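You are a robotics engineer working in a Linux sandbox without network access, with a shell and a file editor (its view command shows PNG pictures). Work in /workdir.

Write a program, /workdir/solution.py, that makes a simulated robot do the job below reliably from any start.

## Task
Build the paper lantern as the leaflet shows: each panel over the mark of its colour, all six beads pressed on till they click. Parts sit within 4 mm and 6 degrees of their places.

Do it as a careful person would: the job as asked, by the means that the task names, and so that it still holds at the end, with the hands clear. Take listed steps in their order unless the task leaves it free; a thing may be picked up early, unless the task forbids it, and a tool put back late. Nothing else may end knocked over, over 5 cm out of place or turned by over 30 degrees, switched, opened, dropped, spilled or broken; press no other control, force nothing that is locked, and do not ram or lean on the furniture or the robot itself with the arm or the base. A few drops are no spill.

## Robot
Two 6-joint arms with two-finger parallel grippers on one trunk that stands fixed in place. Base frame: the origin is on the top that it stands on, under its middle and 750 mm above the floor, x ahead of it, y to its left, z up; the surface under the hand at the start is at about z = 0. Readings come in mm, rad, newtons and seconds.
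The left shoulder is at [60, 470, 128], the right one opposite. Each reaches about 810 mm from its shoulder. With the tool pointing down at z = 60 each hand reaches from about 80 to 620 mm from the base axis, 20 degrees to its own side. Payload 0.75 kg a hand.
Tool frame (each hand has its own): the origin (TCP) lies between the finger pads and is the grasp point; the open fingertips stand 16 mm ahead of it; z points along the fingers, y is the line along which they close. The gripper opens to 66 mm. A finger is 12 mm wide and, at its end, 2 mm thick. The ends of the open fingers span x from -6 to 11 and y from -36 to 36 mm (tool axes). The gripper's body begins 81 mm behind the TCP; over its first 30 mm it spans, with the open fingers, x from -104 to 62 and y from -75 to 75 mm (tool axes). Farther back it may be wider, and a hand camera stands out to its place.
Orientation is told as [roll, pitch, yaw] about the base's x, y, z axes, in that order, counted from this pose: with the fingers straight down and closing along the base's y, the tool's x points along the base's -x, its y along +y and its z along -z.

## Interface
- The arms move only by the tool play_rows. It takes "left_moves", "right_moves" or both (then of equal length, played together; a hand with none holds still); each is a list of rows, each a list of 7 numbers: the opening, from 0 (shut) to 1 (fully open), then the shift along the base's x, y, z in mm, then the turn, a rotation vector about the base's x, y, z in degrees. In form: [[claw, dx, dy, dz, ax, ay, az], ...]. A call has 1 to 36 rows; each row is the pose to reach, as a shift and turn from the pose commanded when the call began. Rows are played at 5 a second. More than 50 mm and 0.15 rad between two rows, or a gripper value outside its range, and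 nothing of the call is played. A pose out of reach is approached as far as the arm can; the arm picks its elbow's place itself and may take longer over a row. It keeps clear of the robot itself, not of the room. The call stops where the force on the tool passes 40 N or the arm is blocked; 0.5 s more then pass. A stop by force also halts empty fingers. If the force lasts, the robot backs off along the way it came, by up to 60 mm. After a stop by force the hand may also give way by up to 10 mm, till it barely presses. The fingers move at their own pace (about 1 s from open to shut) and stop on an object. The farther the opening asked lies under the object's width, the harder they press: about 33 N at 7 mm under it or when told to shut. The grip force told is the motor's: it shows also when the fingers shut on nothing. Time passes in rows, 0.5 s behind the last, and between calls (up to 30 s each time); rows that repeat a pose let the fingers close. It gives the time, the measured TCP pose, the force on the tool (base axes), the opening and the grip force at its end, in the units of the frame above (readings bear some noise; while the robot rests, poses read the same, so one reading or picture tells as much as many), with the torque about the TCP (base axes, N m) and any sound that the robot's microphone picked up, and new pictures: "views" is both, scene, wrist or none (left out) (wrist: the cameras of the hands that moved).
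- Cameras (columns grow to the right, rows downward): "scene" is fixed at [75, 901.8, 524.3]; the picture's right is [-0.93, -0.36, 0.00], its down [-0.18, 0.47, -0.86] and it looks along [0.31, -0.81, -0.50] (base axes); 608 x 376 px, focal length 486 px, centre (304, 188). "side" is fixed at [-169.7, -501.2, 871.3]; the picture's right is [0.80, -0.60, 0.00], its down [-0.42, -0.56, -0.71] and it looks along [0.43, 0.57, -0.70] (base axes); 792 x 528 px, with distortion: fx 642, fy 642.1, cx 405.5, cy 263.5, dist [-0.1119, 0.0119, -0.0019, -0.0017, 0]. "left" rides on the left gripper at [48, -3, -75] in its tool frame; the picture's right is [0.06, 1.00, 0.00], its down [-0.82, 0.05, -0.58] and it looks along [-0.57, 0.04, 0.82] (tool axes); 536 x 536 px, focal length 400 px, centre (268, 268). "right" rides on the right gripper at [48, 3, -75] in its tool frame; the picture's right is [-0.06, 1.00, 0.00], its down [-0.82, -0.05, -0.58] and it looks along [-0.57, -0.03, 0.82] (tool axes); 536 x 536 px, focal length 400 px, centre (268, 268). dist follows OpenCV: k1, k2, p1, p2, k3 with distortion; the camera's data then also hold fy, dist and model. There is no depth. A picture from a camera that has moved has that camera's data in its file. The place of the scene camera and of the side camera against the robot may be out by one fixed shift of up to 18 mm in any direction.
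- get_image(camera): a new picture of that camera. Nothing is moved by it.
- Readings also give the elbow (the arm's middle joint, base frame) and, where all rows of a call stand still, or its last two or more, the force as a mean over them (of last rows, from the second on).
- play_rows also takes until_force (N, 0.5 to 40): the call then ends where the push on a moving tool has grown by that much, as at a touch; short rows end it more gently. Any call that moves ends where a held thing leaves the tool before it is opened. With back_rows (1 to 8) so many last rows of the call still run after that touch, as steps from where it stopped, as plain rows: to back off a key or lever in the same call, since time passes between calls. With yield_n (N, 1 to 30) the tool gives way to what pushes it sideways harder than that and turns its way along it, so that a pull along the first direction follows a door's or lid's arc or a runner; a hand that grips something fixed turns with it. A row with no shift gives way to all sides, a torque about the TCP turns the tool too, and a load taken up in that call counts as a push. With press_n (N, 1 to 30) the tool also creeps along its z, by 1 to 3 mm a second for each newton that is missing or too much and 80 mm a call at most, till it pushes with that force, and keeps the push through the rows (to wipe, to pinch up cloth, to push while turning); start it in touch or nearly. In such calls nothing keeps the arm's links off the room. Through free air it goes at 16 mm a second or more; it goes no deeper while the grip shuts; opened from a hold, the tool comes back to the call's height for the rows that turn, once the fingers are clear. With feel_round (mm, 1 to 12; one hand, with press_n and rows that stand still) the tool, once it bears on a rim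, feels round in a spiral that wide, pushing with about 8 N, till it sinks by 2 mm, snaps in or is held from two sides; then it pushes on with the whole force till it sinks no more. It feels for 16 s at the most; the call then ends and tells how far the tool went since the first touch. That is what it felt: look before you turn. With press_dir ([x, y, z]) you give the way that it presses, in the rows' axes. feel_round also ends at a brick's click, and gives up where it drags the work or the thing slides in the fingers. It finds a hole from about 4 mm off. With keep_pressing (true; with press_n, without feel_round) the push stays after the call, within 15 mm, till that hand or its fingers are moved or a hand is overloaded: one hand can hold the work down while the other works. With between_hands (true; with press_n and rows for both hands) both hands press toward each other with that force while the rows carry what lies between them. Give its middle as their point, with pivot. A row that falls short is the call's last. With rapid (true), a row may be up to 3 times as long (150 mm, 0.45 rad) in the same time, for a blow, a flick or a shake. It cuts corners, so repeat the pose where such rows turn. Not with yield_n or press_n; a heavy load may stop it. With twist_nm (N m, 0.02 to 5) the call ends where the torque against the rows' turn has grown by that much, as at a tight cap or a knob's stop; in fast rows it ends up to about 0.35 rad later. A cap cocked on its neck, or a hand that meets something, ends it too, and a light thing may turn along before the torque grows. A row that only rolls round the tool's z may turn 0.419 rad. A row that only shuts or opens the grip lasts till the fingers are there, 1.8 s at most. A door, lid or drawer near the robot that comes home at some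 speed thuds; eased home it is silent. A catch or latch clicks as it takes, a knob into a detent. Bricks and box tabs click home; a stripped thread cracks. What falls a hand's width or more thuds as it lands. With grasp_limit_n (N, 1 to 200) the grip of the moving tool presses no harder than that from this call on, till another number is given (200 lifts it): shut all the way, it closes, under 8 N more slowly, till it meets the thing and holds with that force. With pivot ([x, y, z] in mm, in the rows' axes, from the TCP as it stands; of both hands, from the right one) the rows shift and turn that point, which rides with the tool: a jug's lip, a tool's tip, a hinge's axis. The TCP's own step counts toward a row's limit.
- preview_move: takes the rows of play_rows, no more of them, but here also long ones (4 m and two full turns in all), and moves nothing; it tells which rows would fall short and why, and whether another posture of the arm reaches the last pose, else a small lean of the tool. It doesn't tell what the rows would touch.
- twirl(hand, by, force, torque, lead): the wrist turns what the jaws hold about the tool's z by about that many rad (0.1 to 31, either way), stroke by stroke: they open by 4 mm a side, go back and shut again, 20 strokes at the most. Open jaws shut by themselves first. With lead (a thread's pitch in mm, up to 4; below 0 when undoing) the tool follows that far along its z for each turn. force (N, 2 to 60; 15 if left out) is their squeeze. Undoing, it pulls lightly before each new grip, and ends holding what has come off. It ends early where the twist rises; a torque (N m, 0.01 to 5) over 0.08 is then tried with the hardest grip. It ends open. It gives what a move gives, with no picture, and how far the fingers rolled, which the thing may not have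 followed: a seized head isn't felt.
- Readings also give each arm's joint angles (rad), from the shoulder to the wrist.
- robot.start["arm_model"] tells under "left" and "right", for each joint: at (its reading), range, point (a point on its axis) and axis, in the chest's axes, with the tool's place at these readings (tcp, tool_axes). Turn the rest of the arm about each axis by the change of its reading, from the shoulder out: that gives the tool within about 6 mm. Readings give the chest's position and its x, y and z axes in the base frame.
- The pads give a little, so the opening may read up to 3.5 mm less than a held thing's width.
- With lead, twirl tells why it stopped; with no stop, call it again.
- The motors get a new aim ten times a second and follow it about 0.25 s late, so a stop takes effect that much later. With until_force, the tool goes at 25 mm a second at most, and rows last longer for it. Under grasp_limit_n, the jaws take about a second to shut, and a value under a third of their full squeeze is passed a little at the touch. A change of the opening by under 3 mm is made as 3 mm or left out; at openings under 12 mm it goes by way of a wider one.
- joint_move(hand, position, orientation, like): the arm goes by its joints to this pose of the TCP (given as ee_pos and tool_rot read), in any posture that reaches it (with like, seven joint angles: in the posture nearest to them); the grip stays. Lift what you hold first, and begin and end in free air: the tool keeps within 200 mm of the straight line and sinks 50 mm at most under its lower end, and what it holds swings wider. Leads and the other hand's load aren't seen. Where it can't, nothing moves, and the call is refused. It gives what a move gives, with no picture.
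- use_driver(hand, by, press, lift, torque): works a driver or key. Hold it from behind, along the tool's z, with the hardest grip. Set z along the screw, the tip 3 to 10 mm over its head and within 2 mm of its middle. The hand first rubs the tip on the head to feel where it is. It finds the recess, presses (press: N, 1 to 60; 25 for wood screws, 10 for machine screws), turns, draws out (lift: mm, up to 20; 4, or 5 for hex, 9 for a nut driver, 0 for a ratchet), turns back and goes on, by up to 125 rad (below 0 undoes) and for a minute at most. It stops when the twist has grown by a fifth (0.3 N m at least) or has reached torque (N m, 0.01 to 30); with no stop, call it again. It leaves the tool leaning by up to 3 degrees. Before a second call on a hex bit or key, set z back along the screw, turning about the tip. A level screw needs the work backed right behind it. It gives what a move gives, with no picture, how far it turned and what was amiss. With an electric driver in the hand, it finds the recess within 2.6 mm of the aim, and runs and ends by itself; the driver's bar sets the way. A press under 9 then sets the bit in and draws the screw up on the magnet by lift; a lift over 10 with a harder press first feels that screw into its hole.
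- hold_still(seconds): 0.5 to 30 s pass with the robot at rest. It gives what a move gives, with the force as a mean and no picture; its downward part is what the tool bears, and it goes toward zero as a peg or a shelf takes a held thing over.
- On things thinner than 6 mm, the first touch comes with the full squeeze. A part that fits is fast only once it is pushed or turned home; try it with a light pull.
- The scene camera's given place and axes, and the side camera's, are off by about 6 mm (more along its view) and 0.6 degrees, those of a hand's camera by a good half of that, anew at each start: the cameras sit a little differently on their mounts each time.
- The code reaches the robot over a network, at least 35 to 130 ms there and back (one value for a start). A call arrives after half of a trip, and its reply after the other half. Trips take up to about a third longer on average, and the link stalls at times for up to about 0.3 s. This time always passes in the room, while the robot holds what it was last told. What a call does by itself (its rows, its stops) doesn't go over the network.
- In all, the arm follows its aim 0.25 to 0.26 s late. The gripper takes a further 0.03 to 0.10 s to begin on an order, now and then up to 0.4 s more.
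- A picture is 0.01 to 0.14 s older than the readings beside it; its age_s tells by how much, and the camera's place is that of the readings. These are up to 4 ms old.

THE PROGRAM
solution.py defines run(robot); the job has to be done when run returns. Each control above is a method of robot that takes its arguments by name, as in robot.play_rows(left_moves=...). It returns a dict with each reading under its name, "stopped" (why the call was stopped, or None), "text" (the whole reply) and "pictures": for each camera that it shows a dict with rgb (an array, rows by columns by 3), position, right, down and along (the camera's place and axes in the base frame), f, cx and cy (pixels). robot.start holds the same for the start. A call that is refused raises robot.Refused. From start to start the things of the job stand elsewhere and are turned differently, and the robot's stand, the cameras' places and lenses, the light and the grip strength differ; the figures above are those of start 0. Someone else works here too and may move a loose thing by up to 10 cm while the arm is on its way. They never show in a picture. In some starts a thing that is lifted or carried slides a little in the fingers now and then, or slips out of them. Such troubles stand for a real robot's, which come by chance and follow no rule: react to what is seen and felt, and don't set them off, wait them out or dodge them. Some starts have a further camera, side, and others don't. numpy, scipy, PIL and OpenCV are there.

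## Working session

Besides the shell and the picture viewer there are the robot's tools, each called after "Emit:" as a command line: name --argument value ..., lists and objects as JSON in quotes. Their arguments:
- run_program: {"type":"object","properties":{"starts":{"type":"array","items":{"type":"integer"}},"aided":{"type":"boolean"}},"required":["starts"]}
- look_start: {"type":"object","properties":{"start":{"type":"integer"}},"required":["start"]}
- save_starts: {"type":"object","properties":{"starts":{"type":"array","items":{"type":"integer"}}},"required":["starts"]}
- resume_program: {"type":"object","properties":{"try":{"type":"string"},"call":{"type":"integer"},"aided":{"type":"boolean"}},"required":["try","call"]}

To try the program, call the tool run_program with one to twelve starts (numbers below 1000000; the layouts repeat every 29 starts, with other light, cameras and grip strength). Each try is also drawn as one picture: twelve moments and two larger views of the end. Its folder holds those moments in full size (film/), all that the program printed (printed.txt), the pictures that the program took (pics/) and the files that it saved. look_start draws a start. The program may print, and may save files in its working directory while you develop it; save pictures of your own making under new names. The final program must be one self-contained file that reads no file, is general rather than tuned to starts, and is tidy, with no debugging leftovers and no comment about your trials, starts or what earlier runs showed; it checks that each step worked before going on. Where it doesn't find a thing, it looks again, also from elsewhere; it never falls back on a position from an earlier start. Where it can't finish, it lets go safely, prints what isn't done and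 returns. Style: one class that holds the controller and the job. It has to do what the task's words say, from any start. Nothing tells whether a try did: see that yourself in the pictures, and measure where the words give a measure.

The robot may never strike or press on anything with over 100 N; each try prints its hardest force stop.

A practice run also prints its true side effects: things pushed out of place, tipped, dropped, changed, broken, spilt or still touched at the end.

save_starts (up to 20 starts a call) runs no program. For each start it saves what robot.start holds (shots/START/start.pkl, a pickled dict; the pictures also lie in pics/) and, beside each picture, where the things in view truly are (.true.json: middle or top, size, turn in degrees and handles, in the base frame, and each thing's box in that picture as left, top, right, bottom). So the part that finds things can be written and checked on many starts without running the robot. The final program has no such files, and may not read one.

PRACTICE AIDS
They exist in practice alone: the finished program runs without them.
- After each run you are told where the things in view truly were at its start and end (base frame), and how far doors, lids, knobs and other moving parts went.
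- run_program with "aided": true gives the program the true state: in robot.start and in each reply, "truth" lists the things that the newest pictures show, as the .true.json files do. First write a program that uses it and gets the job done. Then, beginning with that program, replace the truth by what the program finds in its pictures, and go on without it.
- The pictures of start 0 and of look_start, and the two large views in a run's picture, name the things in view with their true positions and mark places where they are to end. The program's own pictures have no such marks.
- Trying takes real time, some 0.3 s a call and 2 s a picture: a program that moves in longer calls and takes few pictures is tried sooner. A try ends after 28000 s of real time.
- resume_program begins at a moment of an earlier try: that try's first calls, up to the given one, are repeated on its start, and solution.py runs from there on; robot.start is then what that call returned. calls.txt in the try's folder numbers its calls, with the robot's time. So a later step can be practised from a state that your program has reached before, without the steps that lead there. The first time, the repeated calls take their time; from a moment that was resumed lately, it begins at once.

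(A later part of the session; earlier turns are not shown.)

```bash
cd /workdir; cat src/c_control.py
```

```text
class LanternBuilder:
    """The controller and the job. A RuntimeError says that the step under way has failed."""

    def __init__(self, robot):
        self.robot, self.reply = robot, robot.start
        chest = np.array(robot.start["chest position"], float)
        self.arms = []
        for name in ("left", "right"):
            model = robot.start["arm_model"][name]
            zero = np.array(model["at"])[JOINTS]
            self.arms.append(Record(
                name=name, zero=zero, q=zero, limits=np.array(model["range"])[JOINTS],
                axes=unit(np.array(model["axis"])[JOINTS]), points=np.array(model["point"])[JOINTS] + chest,
                home=pose(Rotation.from_matrix(np.transpose(model["tool_axes"])).as_matrix(),
                          model["tcp"] + chest),
                # What calibration finds: joint offsets and the stand's and the camera's true places.
                offsets=np.zeros(6), stand=np.eye(4), mount=np.eye(4), lens=None,
                # The command differs from the posture by a sag and by a lead within the dead band.
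                command=zero, sag=np.zeros(6), lead=np.zeros(6),
                claw=1.0, opening=OPENING, held=None, hold=None))
        self.left, self.right = self.arms
        self.heard = ""
        self.read(robot.start)
        self.parts = [self.new_part("foot", pose(None, self.shoulder(arm) * (1, 1, 0))) for arm in self.arms]
        self.add_part("pole", pose(None, 200 * UP))
        self.base, self.roof, self.board, self.colours = None, None, None, None
        self.marks, self.sightings, self.calibrated = [], [], False
        self.failures, self.unclicked, self.doubted, self.decoys = 0, 0, False, []
        self.random = np.random.default_rng(0)
        self.floors = dict.fromkeys(AREAS, 175.0)

    @staticmethod
    def new_part(kind, frame, colour=None):
        """A part; origin is where it was taken from and, once it is built in, seat is its pose on the base."""
        return Record(kind=kind, shape=SHAPES[kind], frame=frame, colour=colour, origin=frame, seat=None, mark=None)

    def add_part(self, kind, frame, colour=None):
        self.parts.append(self.new_part(kind, frame, colour))
        return self.parts[-1]

    def other(self, arm):
        return self.right if arm is self.left else self.left

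    def loose(self, kind):
        return [part for part in self.parts if part.kind == kind and part.seat is None]

    def seated(self, kind):
        return [part for part in self.parts if part.kind == kind and part.seat is not None]

    def forget(self, parts):
        self.parts = [part for part in self.parts if not any(part is other for other in parts)]

    # ------------------------------------------------------------ kinematics

    @staticmethod
    def chain(arm, q):
        """The tool's pose as the motors tell it, its Jacobian and the joints' places."""
        rot, shift = np.eye(3), np.zeros(3)
        axes, points = np.zeros((6, 3)), np.zeros((6, 3))
        for k, (axis, point, angle) in enumerate(zip(arm.axes, arm.points, q - arm.zero)):
            axes[k], points[k] = rot @ axis, rot @ point + shift
            rot = rot @ rotation(axis * angle)
            shift = points[k] - rot @ point
        frame = pose(rot, shift) @ arm.home
        return frame, np.vstack([axes.T, np.cross(axes, frame[:3, 3] - points).T]), points

    def solve(self, arm, target, q):
        """The joint angles near q that read as this pose, or None."""
        for _ in range(25):
            frame, jacobian, _ = self.chain(arm, q)
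            error = gap(frame, target) * (200, 200, 200, 1, 1, 1)
            if np.abs(error).max() < 0.01:
                return q
            jacobian[:3] *= 200
            step = np.linalg.solve(jacobian.T @ jacobian + 4 * np.eye(6), jacobian.T @ error)
            q = q + step * min(1.0, 0.5 / np.abs(step).max())
        return None

    def tool(self, arm, q=None):
        """Where the tool truly is."""
        return arm.stand @ self.chain(arm, (arm.q if q is None else q) + arm.offsets)[0]

    def camera(self, arm, q=None):
        return self.tool(arm, q) @ arm.lens @ arm.mount

    @staticmethod
    def shoulder(arm):
        return arm.points[1]

    def bearing(self, arm, pos):
        away = pos[:2] - self.shoulder(arm)[:2]
        return np.arctan2(away[1], away[0])

    def posture(self, arm, target, near=None, spare=1.0):
        """Joint angles that truly put the tool at the target, with some spare to all limits."""
        wrist = target[:3, 3] - 200 * target[:3, 2]
        if np.linalg.norm(wrist - self.shoulder(arm)) > 602 - 10 * spare:
            return None
        if near is None:
            near = np.array([self.bearing(arm, wrist) * arm.axes[0, 2], 0.0, 1.6, 0.0, 1.5, 0.0])
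            near[5] = rotvec(inverse(self.chain(arm, near)[0]) @ target)[2]
            near[5] *= np.sign(arm.axes[5] @ arm.home[:3, 2])
        q = self.solve(arm, inverse(arm.stand) @ target, near + arm.offsets)
        if q is None:
            return None
        q = q - arm.offsets
        q[5] = wrap(q[5])
        room = np.minimum(q - arm.limits[:, 0], arm.limits[:, 1] - q).min()
        return q if min(room, q[4] - 0.25, q[2] - 0.25) > 0.02 + 0.08 * spare else None

    def line(self, arm, target, start=None, step=12.0):
        """Postures along the straight way to the target, or None if it leaves the arm's reach."""
        q = arm.q if start is None else start
        first = self.tool(arm, q)
        way = gap(first, target)
        count = int(max(np.linalg.norm(way[3:]), np.linalg.norm(way[:3]) * 250) / step) + 1
        path = []
        for k in range(1, count + 1):
            before, q = q, self.posture(arm, nudged(first, way * k / count), q, spare=0.0)
            if q is None or np.abs(q - before).max() > 1.0:
                return None
            path.append(q)
        return path

    def swing(self, arm, start, end, step=34.0):
        """Postures along the straight way in joint space."""
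        frames = [self.chain(arm, q)[0] for q in np.linspace(start, end, 6)]
        speeds = np.array([gap(a, b) for a, b in zip(frames, frames[1:])]) * 5
        length = max(np.linalg.norm(speeds[:, 3:], axis=1).max(),
                     np.linalg.norm(speeds[:, :3], axis=1).max() * 320)
        return list(np.linspace(start, end, int(length / step) + 2)[1:])

    # ------------------------------------------------------------ keeping clear

    def balls(self, arm, q, opening=None, loaded=True):
        """Balls that fill the hand, what it holds and the forearm."""
        frame, _, joints = self.chain(arm, q + arm.offsets)
        balls = hand_balls(round(arm.opening if opening is None else opening))
        if loaded and arm.held:
            balls = np.vstack([balls, placed_balls(SKINS[arm.held.kind], arm.hold)])
        forearm = np.c_[np.linspace(joints[4], joints[2], 8), np.full(8, 30.0)]
        return placed_balls(np.vstack([placed_balls(balls, frame), forearm]), arm.stand)

    def room(self, arm, balls, ignore=()):
        """Each ball's distance from the table, the room, the parts and the other arm."""
        points, (x, y, z) = balls[:, :3], balls[:, :3].T
        free = np.minimum(z, np.maximum(530 - x, 0.7 * (z - 140 - np.maximum(x - 530, 0))))
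        free = np.minimum(free, np.maximum(y + 300, z - 120))
        low, high = points.min(0) - 220, points.max(0) + 220
        for part in self.parts:
            near = (low < part.frame[:3, 3]).all() and (part.frame[:3, 3] < high).all()
            if near and not any(part is other for other in (*ignore, self.left.held, self.right.held)):
                free = np.minimum(free, distance(part.shape, part.frame, points))
        other = self.other(arm)
        theirs = self.balls(other, other.q, loaded=not any(other.held is part for part in ignore))
        theirs = theirs[((low + 120 < theirs[:, :3]) & (theirs[:, :3] < high - 120)).all(1)]
        if len(theirs):
            free = np.minimum(free, (cdist(points, theirs[:, :3]) - theirs[:, 3]).min(1))
        return free - balls[:, 3]

    def headroom(self, balls):
        """Each ball's distance from the space in which unknown things may stand."""
        _, y, z, radius = balls.T
        free = np.min([np.maximum(np.maximum(low - y, y - high), z - self.floors[area])
                       for area, (low, high) in AREAS.items()], 0)
        if self.base:
            free = np.maximum(free, 120 - np.linalg.norm(balls[:, :2] - self.base.frame[:2, 3], axis=1))
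        return free - radius

    def clearances(self, arm, q):
        balls = self.balls(arm, q)
        return np.array([self.room(arm, balls).min(), self.headroom(balls).min()])

    def allowed(self, arm, path, opening, margin=3):
        """Whether the robot lets the arm take these postures; it is asked about those near its foot."""
        shoulder = self.shoulder(arm)
        balls = np.vstack([placed_balls(hand_balls(round(opening)), self.tool(arm, q)) for q in path])
        if (np.linalg.norm(balls[:, :2] - shoulder[:2], axis=1) - balls[:, 3] > 135)[balls[:, 2] < 260].all():
            return True
        path = self.swing(arm, arm.q, path[0], 120.0) + path[1:]
        frames = [self.chain(arm, q + arm.sag)[0] for q in path[::-1][::len(path) // 37 + 1][::-1]]
        frames = [shifted(frame, -margin * level(self.bearing(arm, frame[:3, 3]))) for frame in frames]
        reply = self.robot.preview_move(**self.rows(arm, frames, opening / OPENING))
        return "fall short" not in reply["text"]

    def vias(self, arm, frames, count):
        """Postures above two poses, and so many more at random around them."""
        steps = [(UP * lift - pull * level(self.bearing(arm, frame[:3, 3])), frame)
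                 for frame in frames for lift, pull in itertools.product((40, 100, 170, 240), (0, 80))]
        for k in range(count):
            frame, turn = frames[k % 2], gap(frames[k % 2], frames[1 - k % 2]) * (1, 1, 1, 0, 0, 0)
            shift = self.random.uniform((-120, -120, 10), (120, 120, 280)) * self.random.uniform(0.2, 1)
            steps.append((shift, nudged(frame, turn * max(self.random.uniform(-1, 1), 0))))
        return [q for q in (self.posture(arm, shifted(frame, shift), spare=0.3) for shift, frame in steps)
                if q is not None]

    def route(self, arm, target, least=0.0, effort=4):
        """A clear way to the target, or None. The room that is asked for grows away from its ends."""
        end = self.posture(arm, target)
        if end is None or self.clearances(arm, end).min() < least:
            return None
        ends = [(self.tool(arm, q), self.clearances(arm, q) - 2) for q in (arm.q, end)]

        def is_clear(q):
            tool = self.tool(arm, q)
            need = np.min([room + np.array([slope, 0.4]) * apart(tool, frame) for frame, room in ends], 0)
            return (self.clearances(arm, q) >= np.minimum(need, margin)).all()

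        def is_free(first, second):
            path = self.swing(arm, first, second, 16.0)[:-1]
            return all(map(is_clear, path[2::4] + path[::4] + path[1::2]))

        for count, margin, slope in ((None, 20, 0.25), (0, 20, 0.25), (60, 16, 0.15), (200, 10, 0.05))[:effort]:
            vias = [] if count is None else self.vias(arm, [frame for frame, _ in ends], count)
            nodes = np.array([arm.q, end] + list(filter(is_clear, vias)))
            costs, checked = cdist(nodes * REACH, nodes * REACH) + 40, set()
            for _ in range(300):
                before = dijkstra(costs, indices=1, return_predecessors=True)[1]
                if before[0] < 0:
                    break
                edges = [(0, before[0])]
                while edges[-1][1] != 1:
                    edges.append((edges[-1][1], before[edges[-1][1]]))
                for edge in (edge for edge in edges if edge not in checked):
                    checked.add(edge)
                    if not is_free(*nodes[list(edge)]):
                        costs[edge] = costs[edge[::-1]] = 0
                        break
                else:
                    path = [q for a, b in edges for q in self.swing(arm, nodes[a], nodes[b]) + [nodes[b]]][:-1]
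                    if self.allowed(arm, path, max(arm.claw * OPENING, 20)):
                        return path
                    break
        return None

    # ------------------------------------------------------------ motion

    def listen(self, reply):
        self.heard += "".join(line for line in reply["text"].splitlines() if line.startswith("heard"))
        return reply

    def read(self, reply):
        self.reply = reply
        self.listen(reply)
        for arm in self.arms:
            rot = Rotation.from_euler("xyz", reply[arm.name + "_tool_rot"]).as_matrix()
            frame = pose(rot @ np.diag([-1.0, 1.0, -1.0]), reply[arm.name + "_ee_pos"])
            angles = np.array(reply[arm.name + "_joint angles"])[JOINTS]
            q = self.solve(arm, frame, angles)
            arm.q, arm.opening = angles if q is None else q, reply[arm.name + "_opening"]
            if arm.held:
                arm.held.frame = self.tool(arm) @ arm.hold

    def rows(self, arm, frames, claw):
        steps = [gap(self.chain(arm, arm.command)[0], frame) for frame in frames]
        return {arm.name + "_moves": [[claw, *step[3:].tolist(), *np.degrees(step[:3]).tolist()] for step in steps]}

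    def send(self, arm, commands):
        """Plays joint commands as rows; False if the robot stopped them or fell short of them."""
        while commands:
            frames = [self.chain(arm, q)[0] for q in commands[:36]]
            self.read(self.robot.play_rows(**self.rows(arm, frames, arm.claw)))
            short = re.search(r"row (\d+):.*short by ([\d.]+) mm", self.reply["text"])
            played = int(short[1]) if short else len(frames)
            arm.command, commands = commands[played - 1], commands[played:]
            if self.reply["stopped"]:
                arm.command, arm.lead = arm.q + arm.sag, np.zeros(6)
            if arm.held and arm.opening < KINDS[arm.held.kind].width - 7:
                raise RuntimeError(f"the {arm.held.kind} has slipped out of the fingers")
            if self.reply["stopped"] or (short and float(short[2]) > 1):
                return False
        return True

    def follow(self, arm, path, touching=False):
        """Takes the arm through these postures, leading each joint by its dead band."""
        before, commands = arm.q, []
        for q in path:
            arm.lead = np.clip(arm.lead + 6 * (q - before), -BAND, BAND)
            commands.append(q + arm.sag + arm.lead)
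            before = q
        commands = self.swing(arm, arm.command, commands[0], 42.0) + commands[1:] + commands[-1:]
        done = self.send(arm, commands)
        if not touching:
            self.take_up_slack(arm)
        return done

    @staticmethod
    def take_up_slack(arm):
        """Learns the sag in free air. More than a joint can sag means that the command was not as reckoned."""
        arm.lead = np.clip(arm.command - arm.q - arm.sag, -BAND, BAND)
        arm.sag = np.clip(arm.command - arm.q - arm.lead, -SAG, SAG)
        arm.command = arm.q + arm.sag + arm.lead

    def travel(self, arm, path):
        if path is None:
            raise RuntimeError("no clear way")
        self.follow(arm, path)
        if self.reply["stopped"] or apart(self.tool(arm), self.tool(arm, path[-1])) > 25:
            raise RuntimeError(f"stopped on the way ({self.reply['stopped']})")

    def go(self, arm, target):
        self.travel(arm, self.route(arm, target))

    def slide(self, arm, target, step=12.0, touching=False):
        """Moves straight to the target."""
        path = self.line(arm, target, step=step)
        if path is None:
            raise RuntimeError("out of reach")
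        return self.follow(arm, path, touching)

    def settle(self, arm, target, way, point=(0, 0, 0), within=0.6, tries=7):
        """Comes to the target along the way, again and again till the tool's point is on that line."""
        goal = self.posture(arm, target, arm.q, spare=0.0)
        back = self.posture(arm, shifted(target, -12 * way), arm.q, spare=0.0)
        if goal is None or back is None:
            raise RuntimeError("out of reach")
        back = back - goal
        back = np.where(back < 0, -1, 1) * np.maximum(np.abs(back), 2.5 * BAND)
        command = goal + arm.sag - np.sign(back) * BAND
        for attempt in range(tries):
            self.send(arm, self.swing(arm, arm.command, command + back)
                      + [command + back * share for share in (1, 0.5, 0, 0)])
            error = apply(self.tool(arm), point) - apply(target, point)
            turn = np.linalg.norm(gap(self.tool(arm), target)[:3])
            miss = max(np.linalg.norm(np.cross(error, way)), abs(error @ way) / 3, 50 * turn)
            if miss < within * (1 + 0.12 * attempt):
                break
            command = command + (0.6 if attempt else 0.9) * np.clip(goal - arm.q, -0.03, 0.03)
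        arm.lead = -np.sign(back) * BAND
        arm.sag = arm.command - arm.q - arm.lead
        return miss

    def grip(self, arm, width):
        """Sets the fingers to this width and gives the opening that they came to."""
        arm.claw = float(np.clip(width / OPENING, 0, 1))
        self.send(arm, [arm.command] * 3)
        return arm.opening

    # ------------------------------------------------------------ looking

    def look(self, arm):
        picture = self.listen(self.robot.get_image(camera=arm.name))["pictures"][arm.name]
        axes = np.c_[picture["right"], picture["down"], picture["along"]]
        frame = pose(Rotation.from_matrix(axes).as_matrix(), picture["position"])
        if arm.lens is None:
            arm.lens = inverse(self.chain(arm, arm.q)[0]) @ frame
        q = self.solve(arm, frame @ inverse(arm.lens), arm.q)
        if q is not None:
            arm.q = q
        view = {"arm": arm, "q": arm.q, "cam": self.camera(arm), "f": picture["f"],
                "middle": np.array([picture["cx"], picture["cy"]]) - 0.5,
                "soft": cv2.GaussianBlur(np.asarray(picture["rgb"], np.float32), (0, 0), 0.7)}
        view["free"] = np.zeros(view["soft"].shape[:2], np.uint8)
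        view["free"][3:-3, 3:-3] = 1
        for side in (1, -1):
            finger = apply(self.tool(arm), (FINGER + (0, arm.opening / 2, 0)) * (1, side, 1))
            cv2.fillConvexPoly(view["free"], cv2.convexHull(project(view, finger).astype(np.int32)), 0)
        return view

    @staticmethod
    def viewpoint(arm, target, distance, heading, slant, roll=0.0, rise=0.12):
        """The tool's pose from which the camera sees the target slant rad off the vertical."""
        ray = unit(arm.lens[:3, 2] - rise * arm.lens[:3, 1])
        frame = tool_pose((0, 0, 0), heading, slant - np.arccos(ray[2]))
        frame[:3, :3] = rotation(frame[:3, :3] @ ray * roll) @ frame[:3, :3]
        return shifted(frame, target - apply(frame, arm.lens[:3, 3] + ray * distance))

    def look_at(self, arm, target, distance, turn, slant, roll=0.0, rise=0.12):
        """A view of the target from about there (degrees; turn counts from the arm's bearing), or None."""
        target = np.asarray(target, float)
        heading = self.bearing(arm, target)
        for further, share, flatter in itertools.product((1, 1.25, 1.6, 0.8), (1, 0.5, 0), (0, 15, -15, 30, 45, -40)):
            path = self.route(arm, self.viewpoint(arm, target, distance * further,
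                                                  heading + np.radians(turn * share),
                                                  np.radians(slant + flatter), np.radians(roll), rise), 16.0, 3)
            if path is not None:
                self.travel(arm, path + path[-1:])
                return self.look(arm)
        return None

    def hidden(self, view, points, but=None):
        """Which points the known parts hide in this view."""
        eye, hidden = view["cam"][:3, 3], np.zeros(len(points), bool)
        rays = unit(points - eye)
        for part in self.parts:
            centre, reach = BOUNDS[part.kind]
            near = np.linalg.norm(np.cross(apply(part.frame, centre) - eye, rays), axis=1) < reach
            if part is not but and near.any():
                hidden[near] |= covered(part.kind, part.frame, eye, points[near])
        return hidden

    def see(self, arm, target, *looks):
        """Those of the views that can be had."""
        return [view for view in (self.look_at(arm, target, *look) for look in looks) if view]

    def fit(self, part, views, frame=None, reaches=(7, 4, 2), slack=(0.02, 0.02, 0.02, 9, 9, 3), model=None,
            about=None):
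        """Fits a part's pose to views, leaving out what other parts hide."""
        return fit_pose(views, self.model_of(part) if model is None else model,
                        part.frame if frame is None else frame, reaches, slack,
                        functools.partial(self.hidden, but=part), about)

    def locate(self, part, views, slack, about=None):
        """The best of the fits begun at the part's pose and beside it: level, or in the x-z plane of about."""
        ways = np.eye(3)[:2] if about is None else about[:3, :3].T[::2]
        fits = [self.fit(part, views, shifted(part.frame, shift), (14, 8, 4, 2), slack, about=about)
                for shift in (np.zeros(3), *(4 * ways), *(-4 * ways))]
        return max(fits, key=lambda fit: fit.good * (1 - apart(fit.frame, part.frame) / 100))

    @staticmethod
    def is_shown(part, views, fit):
        """Whether a fit has found the part: by its edges and, for a bead or the candle, by its colour."""
        if part.kind not in ("bead", "candle"):
            return fit.share > 0.3
        kind = KINDS[part.kind]
        disc = apply(fit.frame, kind.middle * UP) + [kind.width / 4 * level(turn) for turn in ALL_ROUND]
        colour = np.mean([sample(likeness(view, part.kind), project(view, disc)[None]) for view in views])
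        return fit.share + min(colour, 0.45) > 0.68

    def model_of(self, part):
        if part.kind == "panel":
            return functools.partial(panel_model, part.colour)
        if part.kind == "base":
            return functools.partial(frame_model, self.colours, [post.seat for post in self.seated("post")])
        return MODELS[part.kind]

    # ------------------------------------------------------------ calibration

    def calibrate(self):
        """Fits joint offsets, stands, camera mounts and the landmarks' poses to all sightings."""
        spread = np.r_[np.radians([0.4, 0.5, 0.5, 3, 3, 0.3]), np.radians([0.3, 0.3, 0.1]), 1, 1, 2,
                       np.radians([0.4, 0.4, 0.4]), 4, 4, 4]
        prior = 1 / np.concatenate([spread, spread] + [mark.slack for mark in self.marks]) ** 2
        for _ in range(4):
            state = [np.r_[arm.offsets, gap(np.eye(4), arm.stand), gap(np.eye(4), arm.mount)]
                     for arm in self.arms]
            normal, pull = np.diag(prior), -prior * np.r_[state[0], state[1], np.zeros(len(prior) - 36)]
            for arm, q, mark, seen, covariance in self.sightings:
                camera = self.camera(arm, q)
                measured = camera @ seen
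                spin = np.kron(np.eye(2), camera[:3, :3])
                tool, jacobian, _ = self.chain(arm, q + arm.offsets)
                rows = np.zeros((6, len(prior)))
                first, place = 0 if arm is self.left else 18, measured[:3, 3]
                rows[:, first:first + 18] = np.hstack([lever(place, tool[:3, 3]) @ jacobian,
                                                       lever(place, np.zeros(3)),
                                                       lever(place, camera[:3, 3]) @ spin])
                rows[:, 36 + 6 * mark:42 + 6 * mark] = -np.eye(6)
                error = gap(measured, self.marks[mark].frame)
                weight = np.linalg.inv(spin @ covariance @ spin.T + np.diag([1e-6] * 3 + [0.12] * 3))
                weight /= 1 + error @ weight @ error / 40
                normal += rows.T @ weight @ rows
                pull += rows.T @ weight @ error
            step = np.linalg.solve(normal, pull)
            for arm, change in zip(self.arms, step[:36].reshape(2, 18)):
                arm.offsets = arm.offsets + change[:6]
                arm.stand = nudged(arm.stand, change[6:12])
                arm.mount = nudged(arm.mount, change[12:])
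            for mark, change in zip(self.marks, step[36:].reshape(-1, 6)):
                mark.frame = nudged(mark.frame, change)

    def add_sighting(self, view, part, fit):
        """Calibrates with one more view of a part; a part that has moved is a new landmark."""
        known = sum(sighting[0] is view["arm"] for sighting in self.sightings)
        moved = np.linalg.norm(gap(part.frame, fit.frame) * (80, 80, 80, 1, 1, 1))
        if part.mark is None or moved > (45 if known < 2 else 15 if known < 5 else 8):
            part.mark = len(self.marks)
            if part is self.base:
                self.marks.append(Record(frame=yawed(yaw_of(fit.frame), fit.frame[:3, 3] * (1, 1, 0)),
                                         slack=(1e-5, 1e-5, 1, 99, 99, 1e-3)))
            else:
                self.marks.append(Record(frame=fit.frame, slack=(0.05, 0.05, 1, 99, 99, 20)))
        spin = np.kron(np.eye(2), view["cam"][:3, :3])
        covariance = spin.T @ np.linalg.inv(fit.information + 1e-6 * np.eye(6)) @ spin
        self.sightings.append((view["arm"], view["q"], part.mark, inverse(view["cam"]) @ fit.frame, covariance))
        self.calibrate()
        part.frame = self.marks[part.mark].frame
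        self.move_lantern(self.base.frame)

    def move_lantern(self, frame):
        self.base.frame = frame
        for part in self.parts:
            if part.seat is not None:
                part.frame = frame @ part.seat

    def sight_base(self, view):
        """Whether this view shows the base; if so, it is added to the sightings."""
        guesses = [(self.base.frame, self.colours)] if self.base else []
        for frame, colours in itertools.chain(guesses, find_base(view)):
            frame = self.fit(self.base, [view], frame, (10, 6, 4), LOOSE, base_marks(colours)).frame
            fit = self.fit(self.base, [view], frame, (3, 2), LOOSE, base_model(colours))
            if fit.share > 0.36 and fit.good > 100:
                if not self.base:
                    self.base, self.colours = self.add_part("base", fit.frame), colours
                fit.frame = min((fit.frame @ yawed(k * np.pi / 3) for k in range(6) if colours[k] == self.colours[0]),
                                key=lambda turn: abs(gap(turn, self.base.frame)[2]))
                self.add_sighting(view, self.base, fit)
                return True
        return False

    def sight_roof(self, view, middle):
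        """Whether this view shows the roof; if so, it is added to the sightings, or the lantern is set under it."""
        for search in (False, True) if self.roof else (True,):
            for frame in find_roof(view, middle, (120, 160)) if search else [self.roof.frame]:
                frame = self.fit(self.roof, [view], frame, (10, 6, 4), LOOSE, roof_model()[96:]).frame
                fit = self.fit(self.roof, [view], frame, (3, 2), LOOSE, roof_model())
                if fit.share > 0.36 and fit.good > 100:
                    self.roof = self.roof or self.add_part("roof", fit.frame)
                    fit.frame = min((fit.frame @ yawed(k * np.pi / 3) for k in range(6)),
                                    key=lambda turn: abs(gap(turn, self.roof.frame)[2]))
                    if self.roof.seat is None:
                        self.add_sighting(view, self.roof, fit)
                    else:
                        frame = fit.frame @ inverse(self.roof.seat)
                        self.move_lantern(yawed(yaw_of(frame), (*fit.frame[:2, 3], 0)))
                    return True
        return False
```

```bash
cd /workdir; cat src/d_find.py src/e_hand.py
```

```text
    # ------------------------------------------------------------ finding the parts

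    def park(self, arm):
        side = np.sign(self.shoulder(arm)[1])
        self.go(arm, tool_pose((300, 400 * side, 300), 0.0))
        if not arm.held and arm.claw < 1:
            self.grip(arm, OPENING)

    def beside_base(self, x, y):
        """Where a search begins: at x, and y to the left of the base; elsewhere after failures."""
        return (x, self.base.frame[1, 3] + y, 0) + 70 * (self.failures > 1) * level(2.4 * self.failures)

    def start_up(self):
        """Raises the hands and learns where their cameras ride."""
        for arm in self.arms:
            self.send(arm, [arm.command] * 2)
            self.look(arm)
        self.park(self.right)
        self.park(self.left)

    def survey_base(self):
        """Finds the base, and calibrates both arms on it."""
        for middle in ((260, 160, 20), (300, 60, 20), (300, 280, 20), (380, 160, 20)):
            if any(self.sight_base(view) for view in self.see(self.left, middle, (400, 0, 15))):
                break
        else:
            raise RuntimeError("base not found")
        self.floors["middle"] = 30.0
        looks = ((self.left, ((260, 0, 5), (250, 60, 25, 40), (250, 70, 20, -30), (300, 0, 45), (250, -60, 25, 30),
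                              (260, -70, 15, -50), (210, 0, 10))),
                 (self.right, ((300, 0, 45), (330, -25, 45, 40), (330, 25, 45, -40))))
        for arm, arm_looks in looks:
            seen = sum(self.sight_base(view) for look in arm_looks
                       for view in self.see(arm, apply(self.base.frame, 20 * UP), look))
            self.park(arm)
            if seen <= len(arm_looks) / 2:
                raise RuntimeError(f"the {arm.name} camera does not see the base")
        self.calibrated = True

    def find_lantern(self):
        """Looks for the lantern again with a free hand's camera."""
        top = (self.seated("roof") or [self.base])[0]
        for arm in (arm for arm in self.arms if not arm.held):
            views = (view for slant in (20, 50, 35) for view in self.see(arm, top.frame[:3, 3], (330, 0, slant)))
            seen = any(self.sight_base(view) if top is self.base else self.sight_roof(view, top.frame[:3, 3])
                       for view in views)
            self.park(arm)
            if seen:
                break
        self.doubted = False

    def survey_posts(self):
        """Finds the posts that stand in their cups."""
        self.forget(self.loose("post"))
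        wanted = 6 - len(self.seated("post"))
        middle = self.beside_base(430, 265) + BOARD_TOP * UP
        self.floors["left"] = 175.0
        views = self.see(self.left, middle + 72 * UP, (340, 0, 35), (330, 45, 35), (330, -45, 35))
        guesses = scan(views, functools.partial(outline, SHAPES["post"], spacing=8), pose(None, middle), (100, 160))
        for score, frame in guesses[:20]:
            fit = fit_pose(views, post_model, frame, (4, 2), (0.02, 0.02, 0.001, 9, 9, 3))
            posts = self.loose("post")
            if len(posts) < wanted and score + fit.share > 1.0 and all(apart(frame, post.frame) > 35 for post in posts):
                self.add_part("post", fit.frame)
                self.forget([cup for cup in self.loose("cup") if apart(cup.frame, fit.frame) < 30])
                self.add_part("cup", pose(None, (*fit.frame[:2, 3], BOARD_TOP)))
        if len(self.loose("post")) == wanted:
            self.floors["left"] = 85.0

    def survey_board(self):
        """Finds the board and the places near it that look like the candle and the beads."""
        self.forget(self.loose("candle") + self.loose("bead"))
        self.floors["left"] = 85.0
        middle = self.beside_base(320, 270)
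        views = [view for x, y, turn in ((-70, -110, 30), (-50, 10, 0), (-70, 150, -30), (50, 100, 0), (50, -90, 0))
                 for view in self.see(self.left, middle + (x, y, 10), (330, turn, 12, 0, 0.2))]
        about = self.board.frame[:3, 3] if self.board else middle + (20, 0, 0)
        guesses = [scan(views, MODELS["board"][::3], yawed(turn, about), (60, 80), 3.0)[0]
                   for turn in (-0.07, -0.035, 0, 0.035, 0.07)]
        fit = self.fit(self.board, views, max(guesses, key=lambda guess: guess[0])[1], (8, 4, 2),
                       (1e-4, 1e-4, 0.1, 20, 20, 0.1), MODELS["board"])
        if fit.share < 0.3:
            raise RuntimeError("board not found")
        self.board = self.board or self.add_part("board", fit.frame)
        self.board.frame = fit.frame
        for kind, wanted, radius, height in (("candle", 1, 19, 35), ("bead", 6, 9, 14)):
            found = spots(views, kind, middle + height * UP, (220, 260), radius, self.hidden)
            decoys = np.array(self.decoys + [cup.frame[:3, 3] for cup in self.loose("cup")])[:, :2]
            found.sort(key=lambda spot: 0.3 * (cdist([spot[1][:2]], decoys) < 18).sum() - spot[0])
            for _, spot in found[:wanted - len(self.seated(kind))]:
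                self.add_part(kind, pose(None, spot - KINDS[kind].middle * UP))
        self.floors["left"] = 30.0

    def identify(self, part):
        """Looks closely at a candle or a bead for how it stands or lies; False if none is there."""
        is_bead, kind = part.kind == "bead", KINDS[part.kind]
        spot, near = apply(part.frame, kind.middle * UP), 150 if is_bead else 200
        views = self.see(self.left, spot, (near, 0, 12), (near, -60, 42), (near, 60, 42))
        if not views:
            return False
        spot = meeting(views, part.kind, spot, kind.width / 2)
        axes = tipped_axes((1.5, 10), (2.2, 8), (2.8, 3)) if is_bead else tipped_axes((0.26, 4), (1.57, 12))
        starts = [pointing(axis, spot - kind.middle * axis) for axis in axes]
        starts += [pointing(axis, spot * (1, 1, 0) + (4 + kind.middle) * UP - kind.middle * axis)
                   for axis in axes if axis[2] > 0.9]
        fits = [self.fit(part, views, start, (12, 8, 5, 3, 2, 2), (0.3, 0.3, 0.3, 9, 9, 9)) for start in starts]
        fit = max(fits, key=lambda fit: fit.share + is_bead * 0.2 * hole_evidence(views, fit.frame))
        if is_bead and tilt_of(fit.frame) < 14:
            fit = self.fit(part, views, pose(None, fit.frame[:3, 3]), (4, 2, 2), (1e-4, 1e-4, 1e-4, 9, 9, 9))
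        if not self.is_shown(part, views, fit):
            self.decoys.append(part.frame[:3, 3])
            return False
        part.frame = pointing(fit.frame[:3, 2], fit.frame[:3, 3])
        return True

    def survey_roof(self):
        """Finds the roof with the right hand's camera."""
        arm, seen = self.right, 0
        known = self.roof and self.failures < 2
        middle = self.roof.frame[:3, 3] if known else self.beside_base(225, -310) + BOARD_TOP * UP
        for look in ((380, 0, 12), (270, 0, 5), (270, 60, 20, 40), (270, -50, 25, -30), (270, -60, 15, 40),
                     (280, 10, 40)):
            if any(self.sight_roof(view, middle) for view in self.see(arm, middle + ROOF_THICK * UP, look)):
                middle, seen = self.roof.frame[:3, 3], seen + 1
        if seen < 3:
            raise RuntimeError("roof not found")

    def survey_panels(self):
        """Finds the panels that stand in their racks; if some are missing, it looks from further places."""
        self.forget(self.loose("panel") + self.loose("rack"))
        self.floors["right"] = 175.0
        self.park(self.right)
        for shift in ((0, 0, 0), (-40, 60, 0), (-40, -60, 0)):
            middle = self.beside_base(428, -290) + shift + BOARD_TOP * UP
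            views = self.see(self.right, middle + 140 * UP, (250, 0, 25), (250, -45, 30), (250, 40, 30), (200, 0, 10))
            for frame, colour in find_panels(views, middle, (100, 140)):
                known = self.loose("panel") + self.seated("panel")
                if sum(panel.colour == colour for panel in known) < 2 and all(apart(frame, panel.frame) > 35
                                                                              for panel in known):
                    panel = self.add_part("panel", frame, colour)
                    panel.frame = self.fit(panel, views, None, (4, 2), (0.03, 0.03, 0.1, 4, 4, 1)).frame
                    self.add_part("rack", frame)
            if len(self.loose("panel") + self.seated("panel")) == 6:
                break
        self.park(self.right)
        self.floors["right"] = 60.0

    # ------------------------------------------------------------ choosing grasps

    def fitness(self, arm, frames, part):
        """How good these poses of the open hand are: their room, of which the body wants more than the
        fingertips, less a little for a twisted wrist. Also gives their postures, the last first."""
        room, path, spread = np.inf, [None], KINDS[part.kind].spread
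        for frame in frames:
            q = self.posture(arm, frame, path[-1]) if frame[2, 2] < -0.2 else None
            if q is None:
                return -np.inf, None
            room = np.minimum(room, self.room(arm, self.balls(arm, q, spread, False), (part,)))
            if room.min() < 1:
                return -np.inf, None
            path.append(q)
        room -= np.r_[np.clip(-hand_balls(round(spread))[:, 2] / 10, 0, 8), np.full(8, 8)]
        return -3 * np.log(np.exp(-room / 3).sum() + 0.02) - abs(q[3]) - abs(q[5]), path[:0:-1]

    def ranked(self, arm, part, options, poses):
        """Yields the fitness and the option for those whose poses the hand can take, the best first."""
        rated = sorted(((*self.fitness(arm, poses(option), part), option) for option in options),
                       key=lambda item: -item[0])
        for margin, cost in ((8, 0), (3, 8)):
            for score, path, option in rated:
                if path and self.allowed(arm, path, KINDS[part.kind].spread, margin):
                    yield score - cost, option

    def best_seat(self, arm, part, hold, seats):
        """The fitness and the pose of the best of these seats for a part that is held so."""
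        above = KINDS[part.kind].above
        rises = np.linspace(0, above, int(above / 20) + 1)
        return next(self.ranked(arm, part, seats, lambda seat: [raised(seat @ inverse(hold), rise) for rise in rises]),
                    (-np.inf, None))

    def plan(self, arm, part, holds, seats):
        """The fitness and the pose, in the part's frame, of the best grasp that fits one of the seats.

        holds are pairs of a cost and the grasps that have it."""
        def approach(grasp):
            frames = [backed(part.frame @ grasp, back) for back in (0, 20, 50)]
            return frames + [raised(frames[-1], 50)]

        best_score, best = -np.inf, None
        for cost, grasps in sorted(holds, key=lambda item: item[0]):
            if 8 - cost < best_score:
                break
            grasps = self.ranked(arm, part, grasps, approach)
            for score, grasp in itertools.islice(grasps, 3):
                if score - cost < best_score:
                    break
                if seats is not None:
                    score = min(score, self.best_seat(arm, part, inverse(grasp), seats)[0])
                if score - cost > best_score:
                    best_score, best = score - cost, grasp
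        return best_score, best

    # ------------------------------------------------------------ taking and placing

    def take(self, arm, part, grasp, hover, lift):
        """Looks at the part once more, grips it and lifts it."""
        if grasp is None:
            raise RuntimeError(f"no room to take the {part.kind}")
        kind = KINDS[part.kind]
        arm.claw = kind.spread / OPENING
        self.go(arm, backed(part.frame @ grasp, hover))
        views = [self.look(arm)]
        fit = self.locate(part, views, (0.02, 0.02, 0.01, 6, 6, 0.5))
        if not self.is_shown(part, views, fit):
            raise RuntimeError(f"the {part.kind} is not where it was")
        part.frame = part.origin = fit.frame
        self.close_on(arm, part, part.frame @ grasp)
        self.slide(arm, raised(self.tool(arm), lift), step=10.0)

    def close_on(self, arm, part, tool):
        """Brings the open fingers around a part and grips it."""
        self.settle(arm, backed(tool, 16), tool[:3, 2], within=1.1)
        self.slide(arm, tool, step=3.0, touching=True)
        arrived = not self.reply["stopped"] and apart(self.tool(arm), tool) < 5
        if not arrived or abs(self.grip(arm, 0) + 1.5 - KINDS[part.kind].width) > 3.5:
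            self.grip(arm, KINDS[part.kind].spread)
            self.slide(arm, backed(tool, 45))
            raise RuntimeError(f"the fingers missed the {part.kind}")
        miss = apply(inverse(tool), self.tool(arm)[:3, 3])
        arm.held, arm.hold = part, shifted(inverse(tool) @ part.frame, -miss * (1, 0, 1))

    def check_hold(self, arm, views):
        """Measures how the part sits in the fingers, between which it may have slid."""
        fit = self.locate(arm.held, views, (0.03, 0.06, 0.03, 4, 1, 4), backed(self.tool(arm), -12))
        arm.hold, arm.held.frame = inverse(self.tool(arm)) @ fit.frame, fit.frame

    def register(self, view):
        """How far the lantern lies in this view from where it is thought to be."""
        landmark = (self.seated("roof") or [self.base])[0]
        pixels = view["f"] / apart(view["cam"], landmark.frame)
        fit = self.fit(landmark, [view], None, (max(4 * pixels, 5), max(2 * pixels, 3), 3, 2),
                       (1e-4, 1e-4, 0.01, 3, 3, 0.7))
        if fit.looked > 35 and fit.share < 0.28:
            self.doubted = True
            raise RuntimeError("the lantern is not where it was")
        return fit.frame @ inverse(landmark.frame) if fit.good > 20 else np.eye(4)

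    def aligned(self, views):
        """The views with their cameras placed by the lantern that they show."""
        return [{**view, "cam": inverse(self.register(view)) @ view["cam"]} for view in views]

    def aim(self, arm, *looks):
        """Measures where the lantern and the held part are, with these looks of the other hand too."""
        target = raised(arm.held.frame, -70 if arm.held is self.roof else 0)[:3, 3]
        others, own = self.see(self.other(arm), target, *looks), self.look(arm)
        self.move_lantern(self.register(own) @ self.base.frame)
        self.check_hold(arm, [own] + self.aligned(others))

    def lower(self, arm, seat):
        """Lowers what is held to its seat; False if it catches."""
        tool, engage = seat @ inverse(arm.hold), KINDS[arm.held.kind].engage
        self.settle(arm, raised(tool, engage + 4), -UP, arm.hold[:3, 3], within=0.8)
        for height in sorted({max(engage - 8, -1.5), -1.5}, reverse=True):
            moved = self.slide(arm, raised(tool, height), step=5.0, touching=True)
            if not moved or arm.held.frame[2, 3] - seat[2, 3] > max(height, 0) + 4:
                self.slide(arm, raised(tool, engage + 15))
                return False
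        return True

    def put(self, arm, seats, *looks):
        """Sets what is held on the best of these seats on the base, and gives that seat.

        Where it catches, it is tried a little to each side."""
        part, kind = arm.held, KINDS[arm.held.kind]
        seat = self.best_seat(arm, part, arm.hold, self.on_base(seats))[1]
        if seat is None:
            raise RuntimeError(f"no room to place the {part.kind}")
        self.go(arm, raised(seat @ inverse(arm.hold), kind.above))
        if kind.above > kind.engage + 40:
            self.slide(arm, raised(seat @ inverse(arm.hold), kind.engage + 25))
        seat = inverse(self.base.frame) @ seat
        for attempt in range(6):
            self.aim(arm, *looks)
            if self.lower(arm, shifted(self.base.frame @ seat, 1.2 * (attempt > 0) * level(0.8 * np.pi * attempt))):
                return seat
        self.slide(arm, raised(self.base.frame @ seat @ inverse(arm.hold), kind.above))
        raise RuntimeError(f"the {part.kind} does not go on")

    def push(self, arm, force, width=None):
        """Presses straight down with this force, sets the fingers to the width if given, and lets up again."""
        torque = self.chain(arm, arm.q)[1][3:].T @ -UP
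        rest = arm.q + arm.sag
        self.send(arm, [rest + torque * force * share / STIFFNESS + np.sign(torque) * BAND * min(1, 3 * share)
                        for share in (0.2, 0.4, 0.6, 0.8, 1, 1, 1)])
        if width:
            self.grip(arm, width)
        self.send(arm, self.swing(arm, arm.command, arm.q + arm.sag, 10.0) + [arm.q + arm.sag])
        arm.lead = np.zeros(6)

    def release(self, arm, part, way):
        """Opens the fingers and draws them off the part."""
        tool, arm.held = self.tool(arm), None
        if arm.opening < KINDS[part.kind].spread - 3:
            self.grip(arm, KINDS[part.kind].spread)
        self.slide(arm, shifted(tool, way), step=12.0)

    def leave(self, arm, seat):
        """Lets go of a part that is on its seat."""
        part = arm.held
        part.seat, part.frame = seat, self.base.frame @ seat
        if part.kind == "bead":
            self.let_bead_go(arm)
        self.release(arm, part, max(55, KINDS[part.kind].above) * UP)
        self.verify(arm, part)

    def let_bead_go(self, arm):
        """Opens the fingers while they press down, until the bead stays behind when they rise."""
        bead, arm.held = arm.held, None
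        for _ in range(4):
            self.push(arm, 12, 24)
            self.grip(arm, 30)
            tool, search = self.tool(arm), ((16, 10, 6, 3, 2), (0.01, 0.01, 0.01, 4, 4, 0.3))
            frame = self.fit(bead, [self.look(arm)], None, *search).frame
            self.slide(arm, raised(tool, 12), step=5.0)
            view = self.look(arm)
            stayed, came = (self.fit(bead, [view], shift @ frame, *search).share
                            for shift in (np.eye(4), self.tool(arm) @ inverse(tool)))
            if stayed > came:
                return
            self.slide(arm, tool, step=5.0, touching=True)
            self.grip(arm, 0)
        self.push(arm, 20, 40)

    def verify(self, arm, part):
        """Looks whether a part is on its seat, if need be from two more sides; if not, it is forgotten."""
        views = [self.look(arm)]
        for looks in ((), ((220, -45, 35), (220, 45, 35))):
            views += self.aligned(self.see(arm, apply(part.frame, SHAPES[part.kind][-1][:, 2].max() * UP), *looks))
            fit = self.locate(part, views, (0.02, 0.02, 0.02, 3, 3, 2))
            if fit.share > 0.3 and apart(fit.frame, part.frame) < 5:
                return
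        self.forget([part])
        raise RuntimeError(f"the {part.kind} is not on its seat")

    # ------------------------------------------------------------ parts that lie awkwardly

    def spare_seats(self, part, lying):
        """Poses for a part at the clearest place on the board; lying, it can be stood up from there."""
        places = apply(self.board.frame, list(itertools.product(range(-125, 126, 25), range(-80, 81, 20), [BOARD_TOP])))
        room = np.min([distance(other.shape, other.frame, places + 12 * UP) for other in self.parts
                       if other is not part and other is not self.board], 0)
        reach = np.linalg.norm(places[:, :2] - self.shoulder(self.left)[:2], axis=1)
        place, kind = places[np.argmax(np.minimum(room, 70) - np.abs(reach - 320) / 6)], KINDS[part.kind]
        if not lying:
            return [yawed(turn, place) for turn in ALL_ROUND]
        tipped = pose(rotation((0, np.pi / 2, 0)), (-kind.middle, 0, kind.width / 2))
        again = backed(tool_pose(kind.middle * UP, 0, np.radians(50)), 12)
        seats = self.ranked(self.left, part, [yawed(turn, place) @ tipped for turn in ALL_ROUND],
                            lambda seat: [backed(seat @ again, back) for back in (0, 50)])
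        return [seat @ yawed(roll) for _, seat in itertools.islice(seats, 6) for roll in ALL_ROUND]

    def set_down(self, arm, seats):
        """Puts what is held down in one of these poses and lets go."""
        part = arm.held
        seat = self.best_seat(arm, part, arm.hold, seats)[1]
        if seat is None:
            raise RuntimeError(f"no room to set the {part.kind} down")
        self.go(arm, raised(seat @ inverse(arm.hold), 35))
        self.check_hold(arm, [self.look(arm)])
        tool = seat @ inverse(arm.hold)
        self.settle(arm, raised(tool, 10), -UP, within=2.5)
        self.slide(arm, raised(tool, -2), step=4.0, touching=True)
        part.frame = seat
        self.release(arm, part, -45 * tool[:3, 2])

    def rearrange(self, part):
        """Moves a bead or the candle to a clear place: upright if that can be done at once, else lying."""
        kind = KINDS[part.kind]
        middle, depth = kind.middle * UP, 12.5 if part.kind == "bead" else 6
        across = [(abs(lean) / 20, all_round(backed(tool_pose(middle, 0, np.radians(lean)), depth)))
                  for lean in range(-130, 131, 10)]
        as_upright = inverse(part.frame) @ pose(None, apply(part.frame, middle) - middle)
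        anyhow = [(4 * back + cost, [as_upright @ backed(grasp, back) for grasp in grasps])
                  for cost, grasps in across for back in (2, 4) if part.kind == "bead" and cost < 3]
        for lying in (False, True):
            seats = self.spare_seats(part, lying)
            grasp = self.plan(self.left, part, across + anyhow * lying, seats)[1]
            if grasp is not None:
                break
        self.take(self.left, part, grasp, 45, 35)
        self.set_down(self.left, seats)

    def take_upright(self, part, holds, seats, hover):
        """Takes a bead or the candle for one of the seats, after rearranging it if need be."""
        for _ in range(5):
            if not self.identify(part):
                raise RuntimeError(f"the {part.kind} is not where it was")
            score, grasp = self.plan(self.left, part, holds, seats) if tilt_of(part.frame) < 25 else (-np.inf, None)
            if grasp is not None:
                return self.take(self.left, part, grasp, hover, 35)
            self.rearrange(part)
        raise RuntimeError(f"the {part.kind} does not stand up")
```

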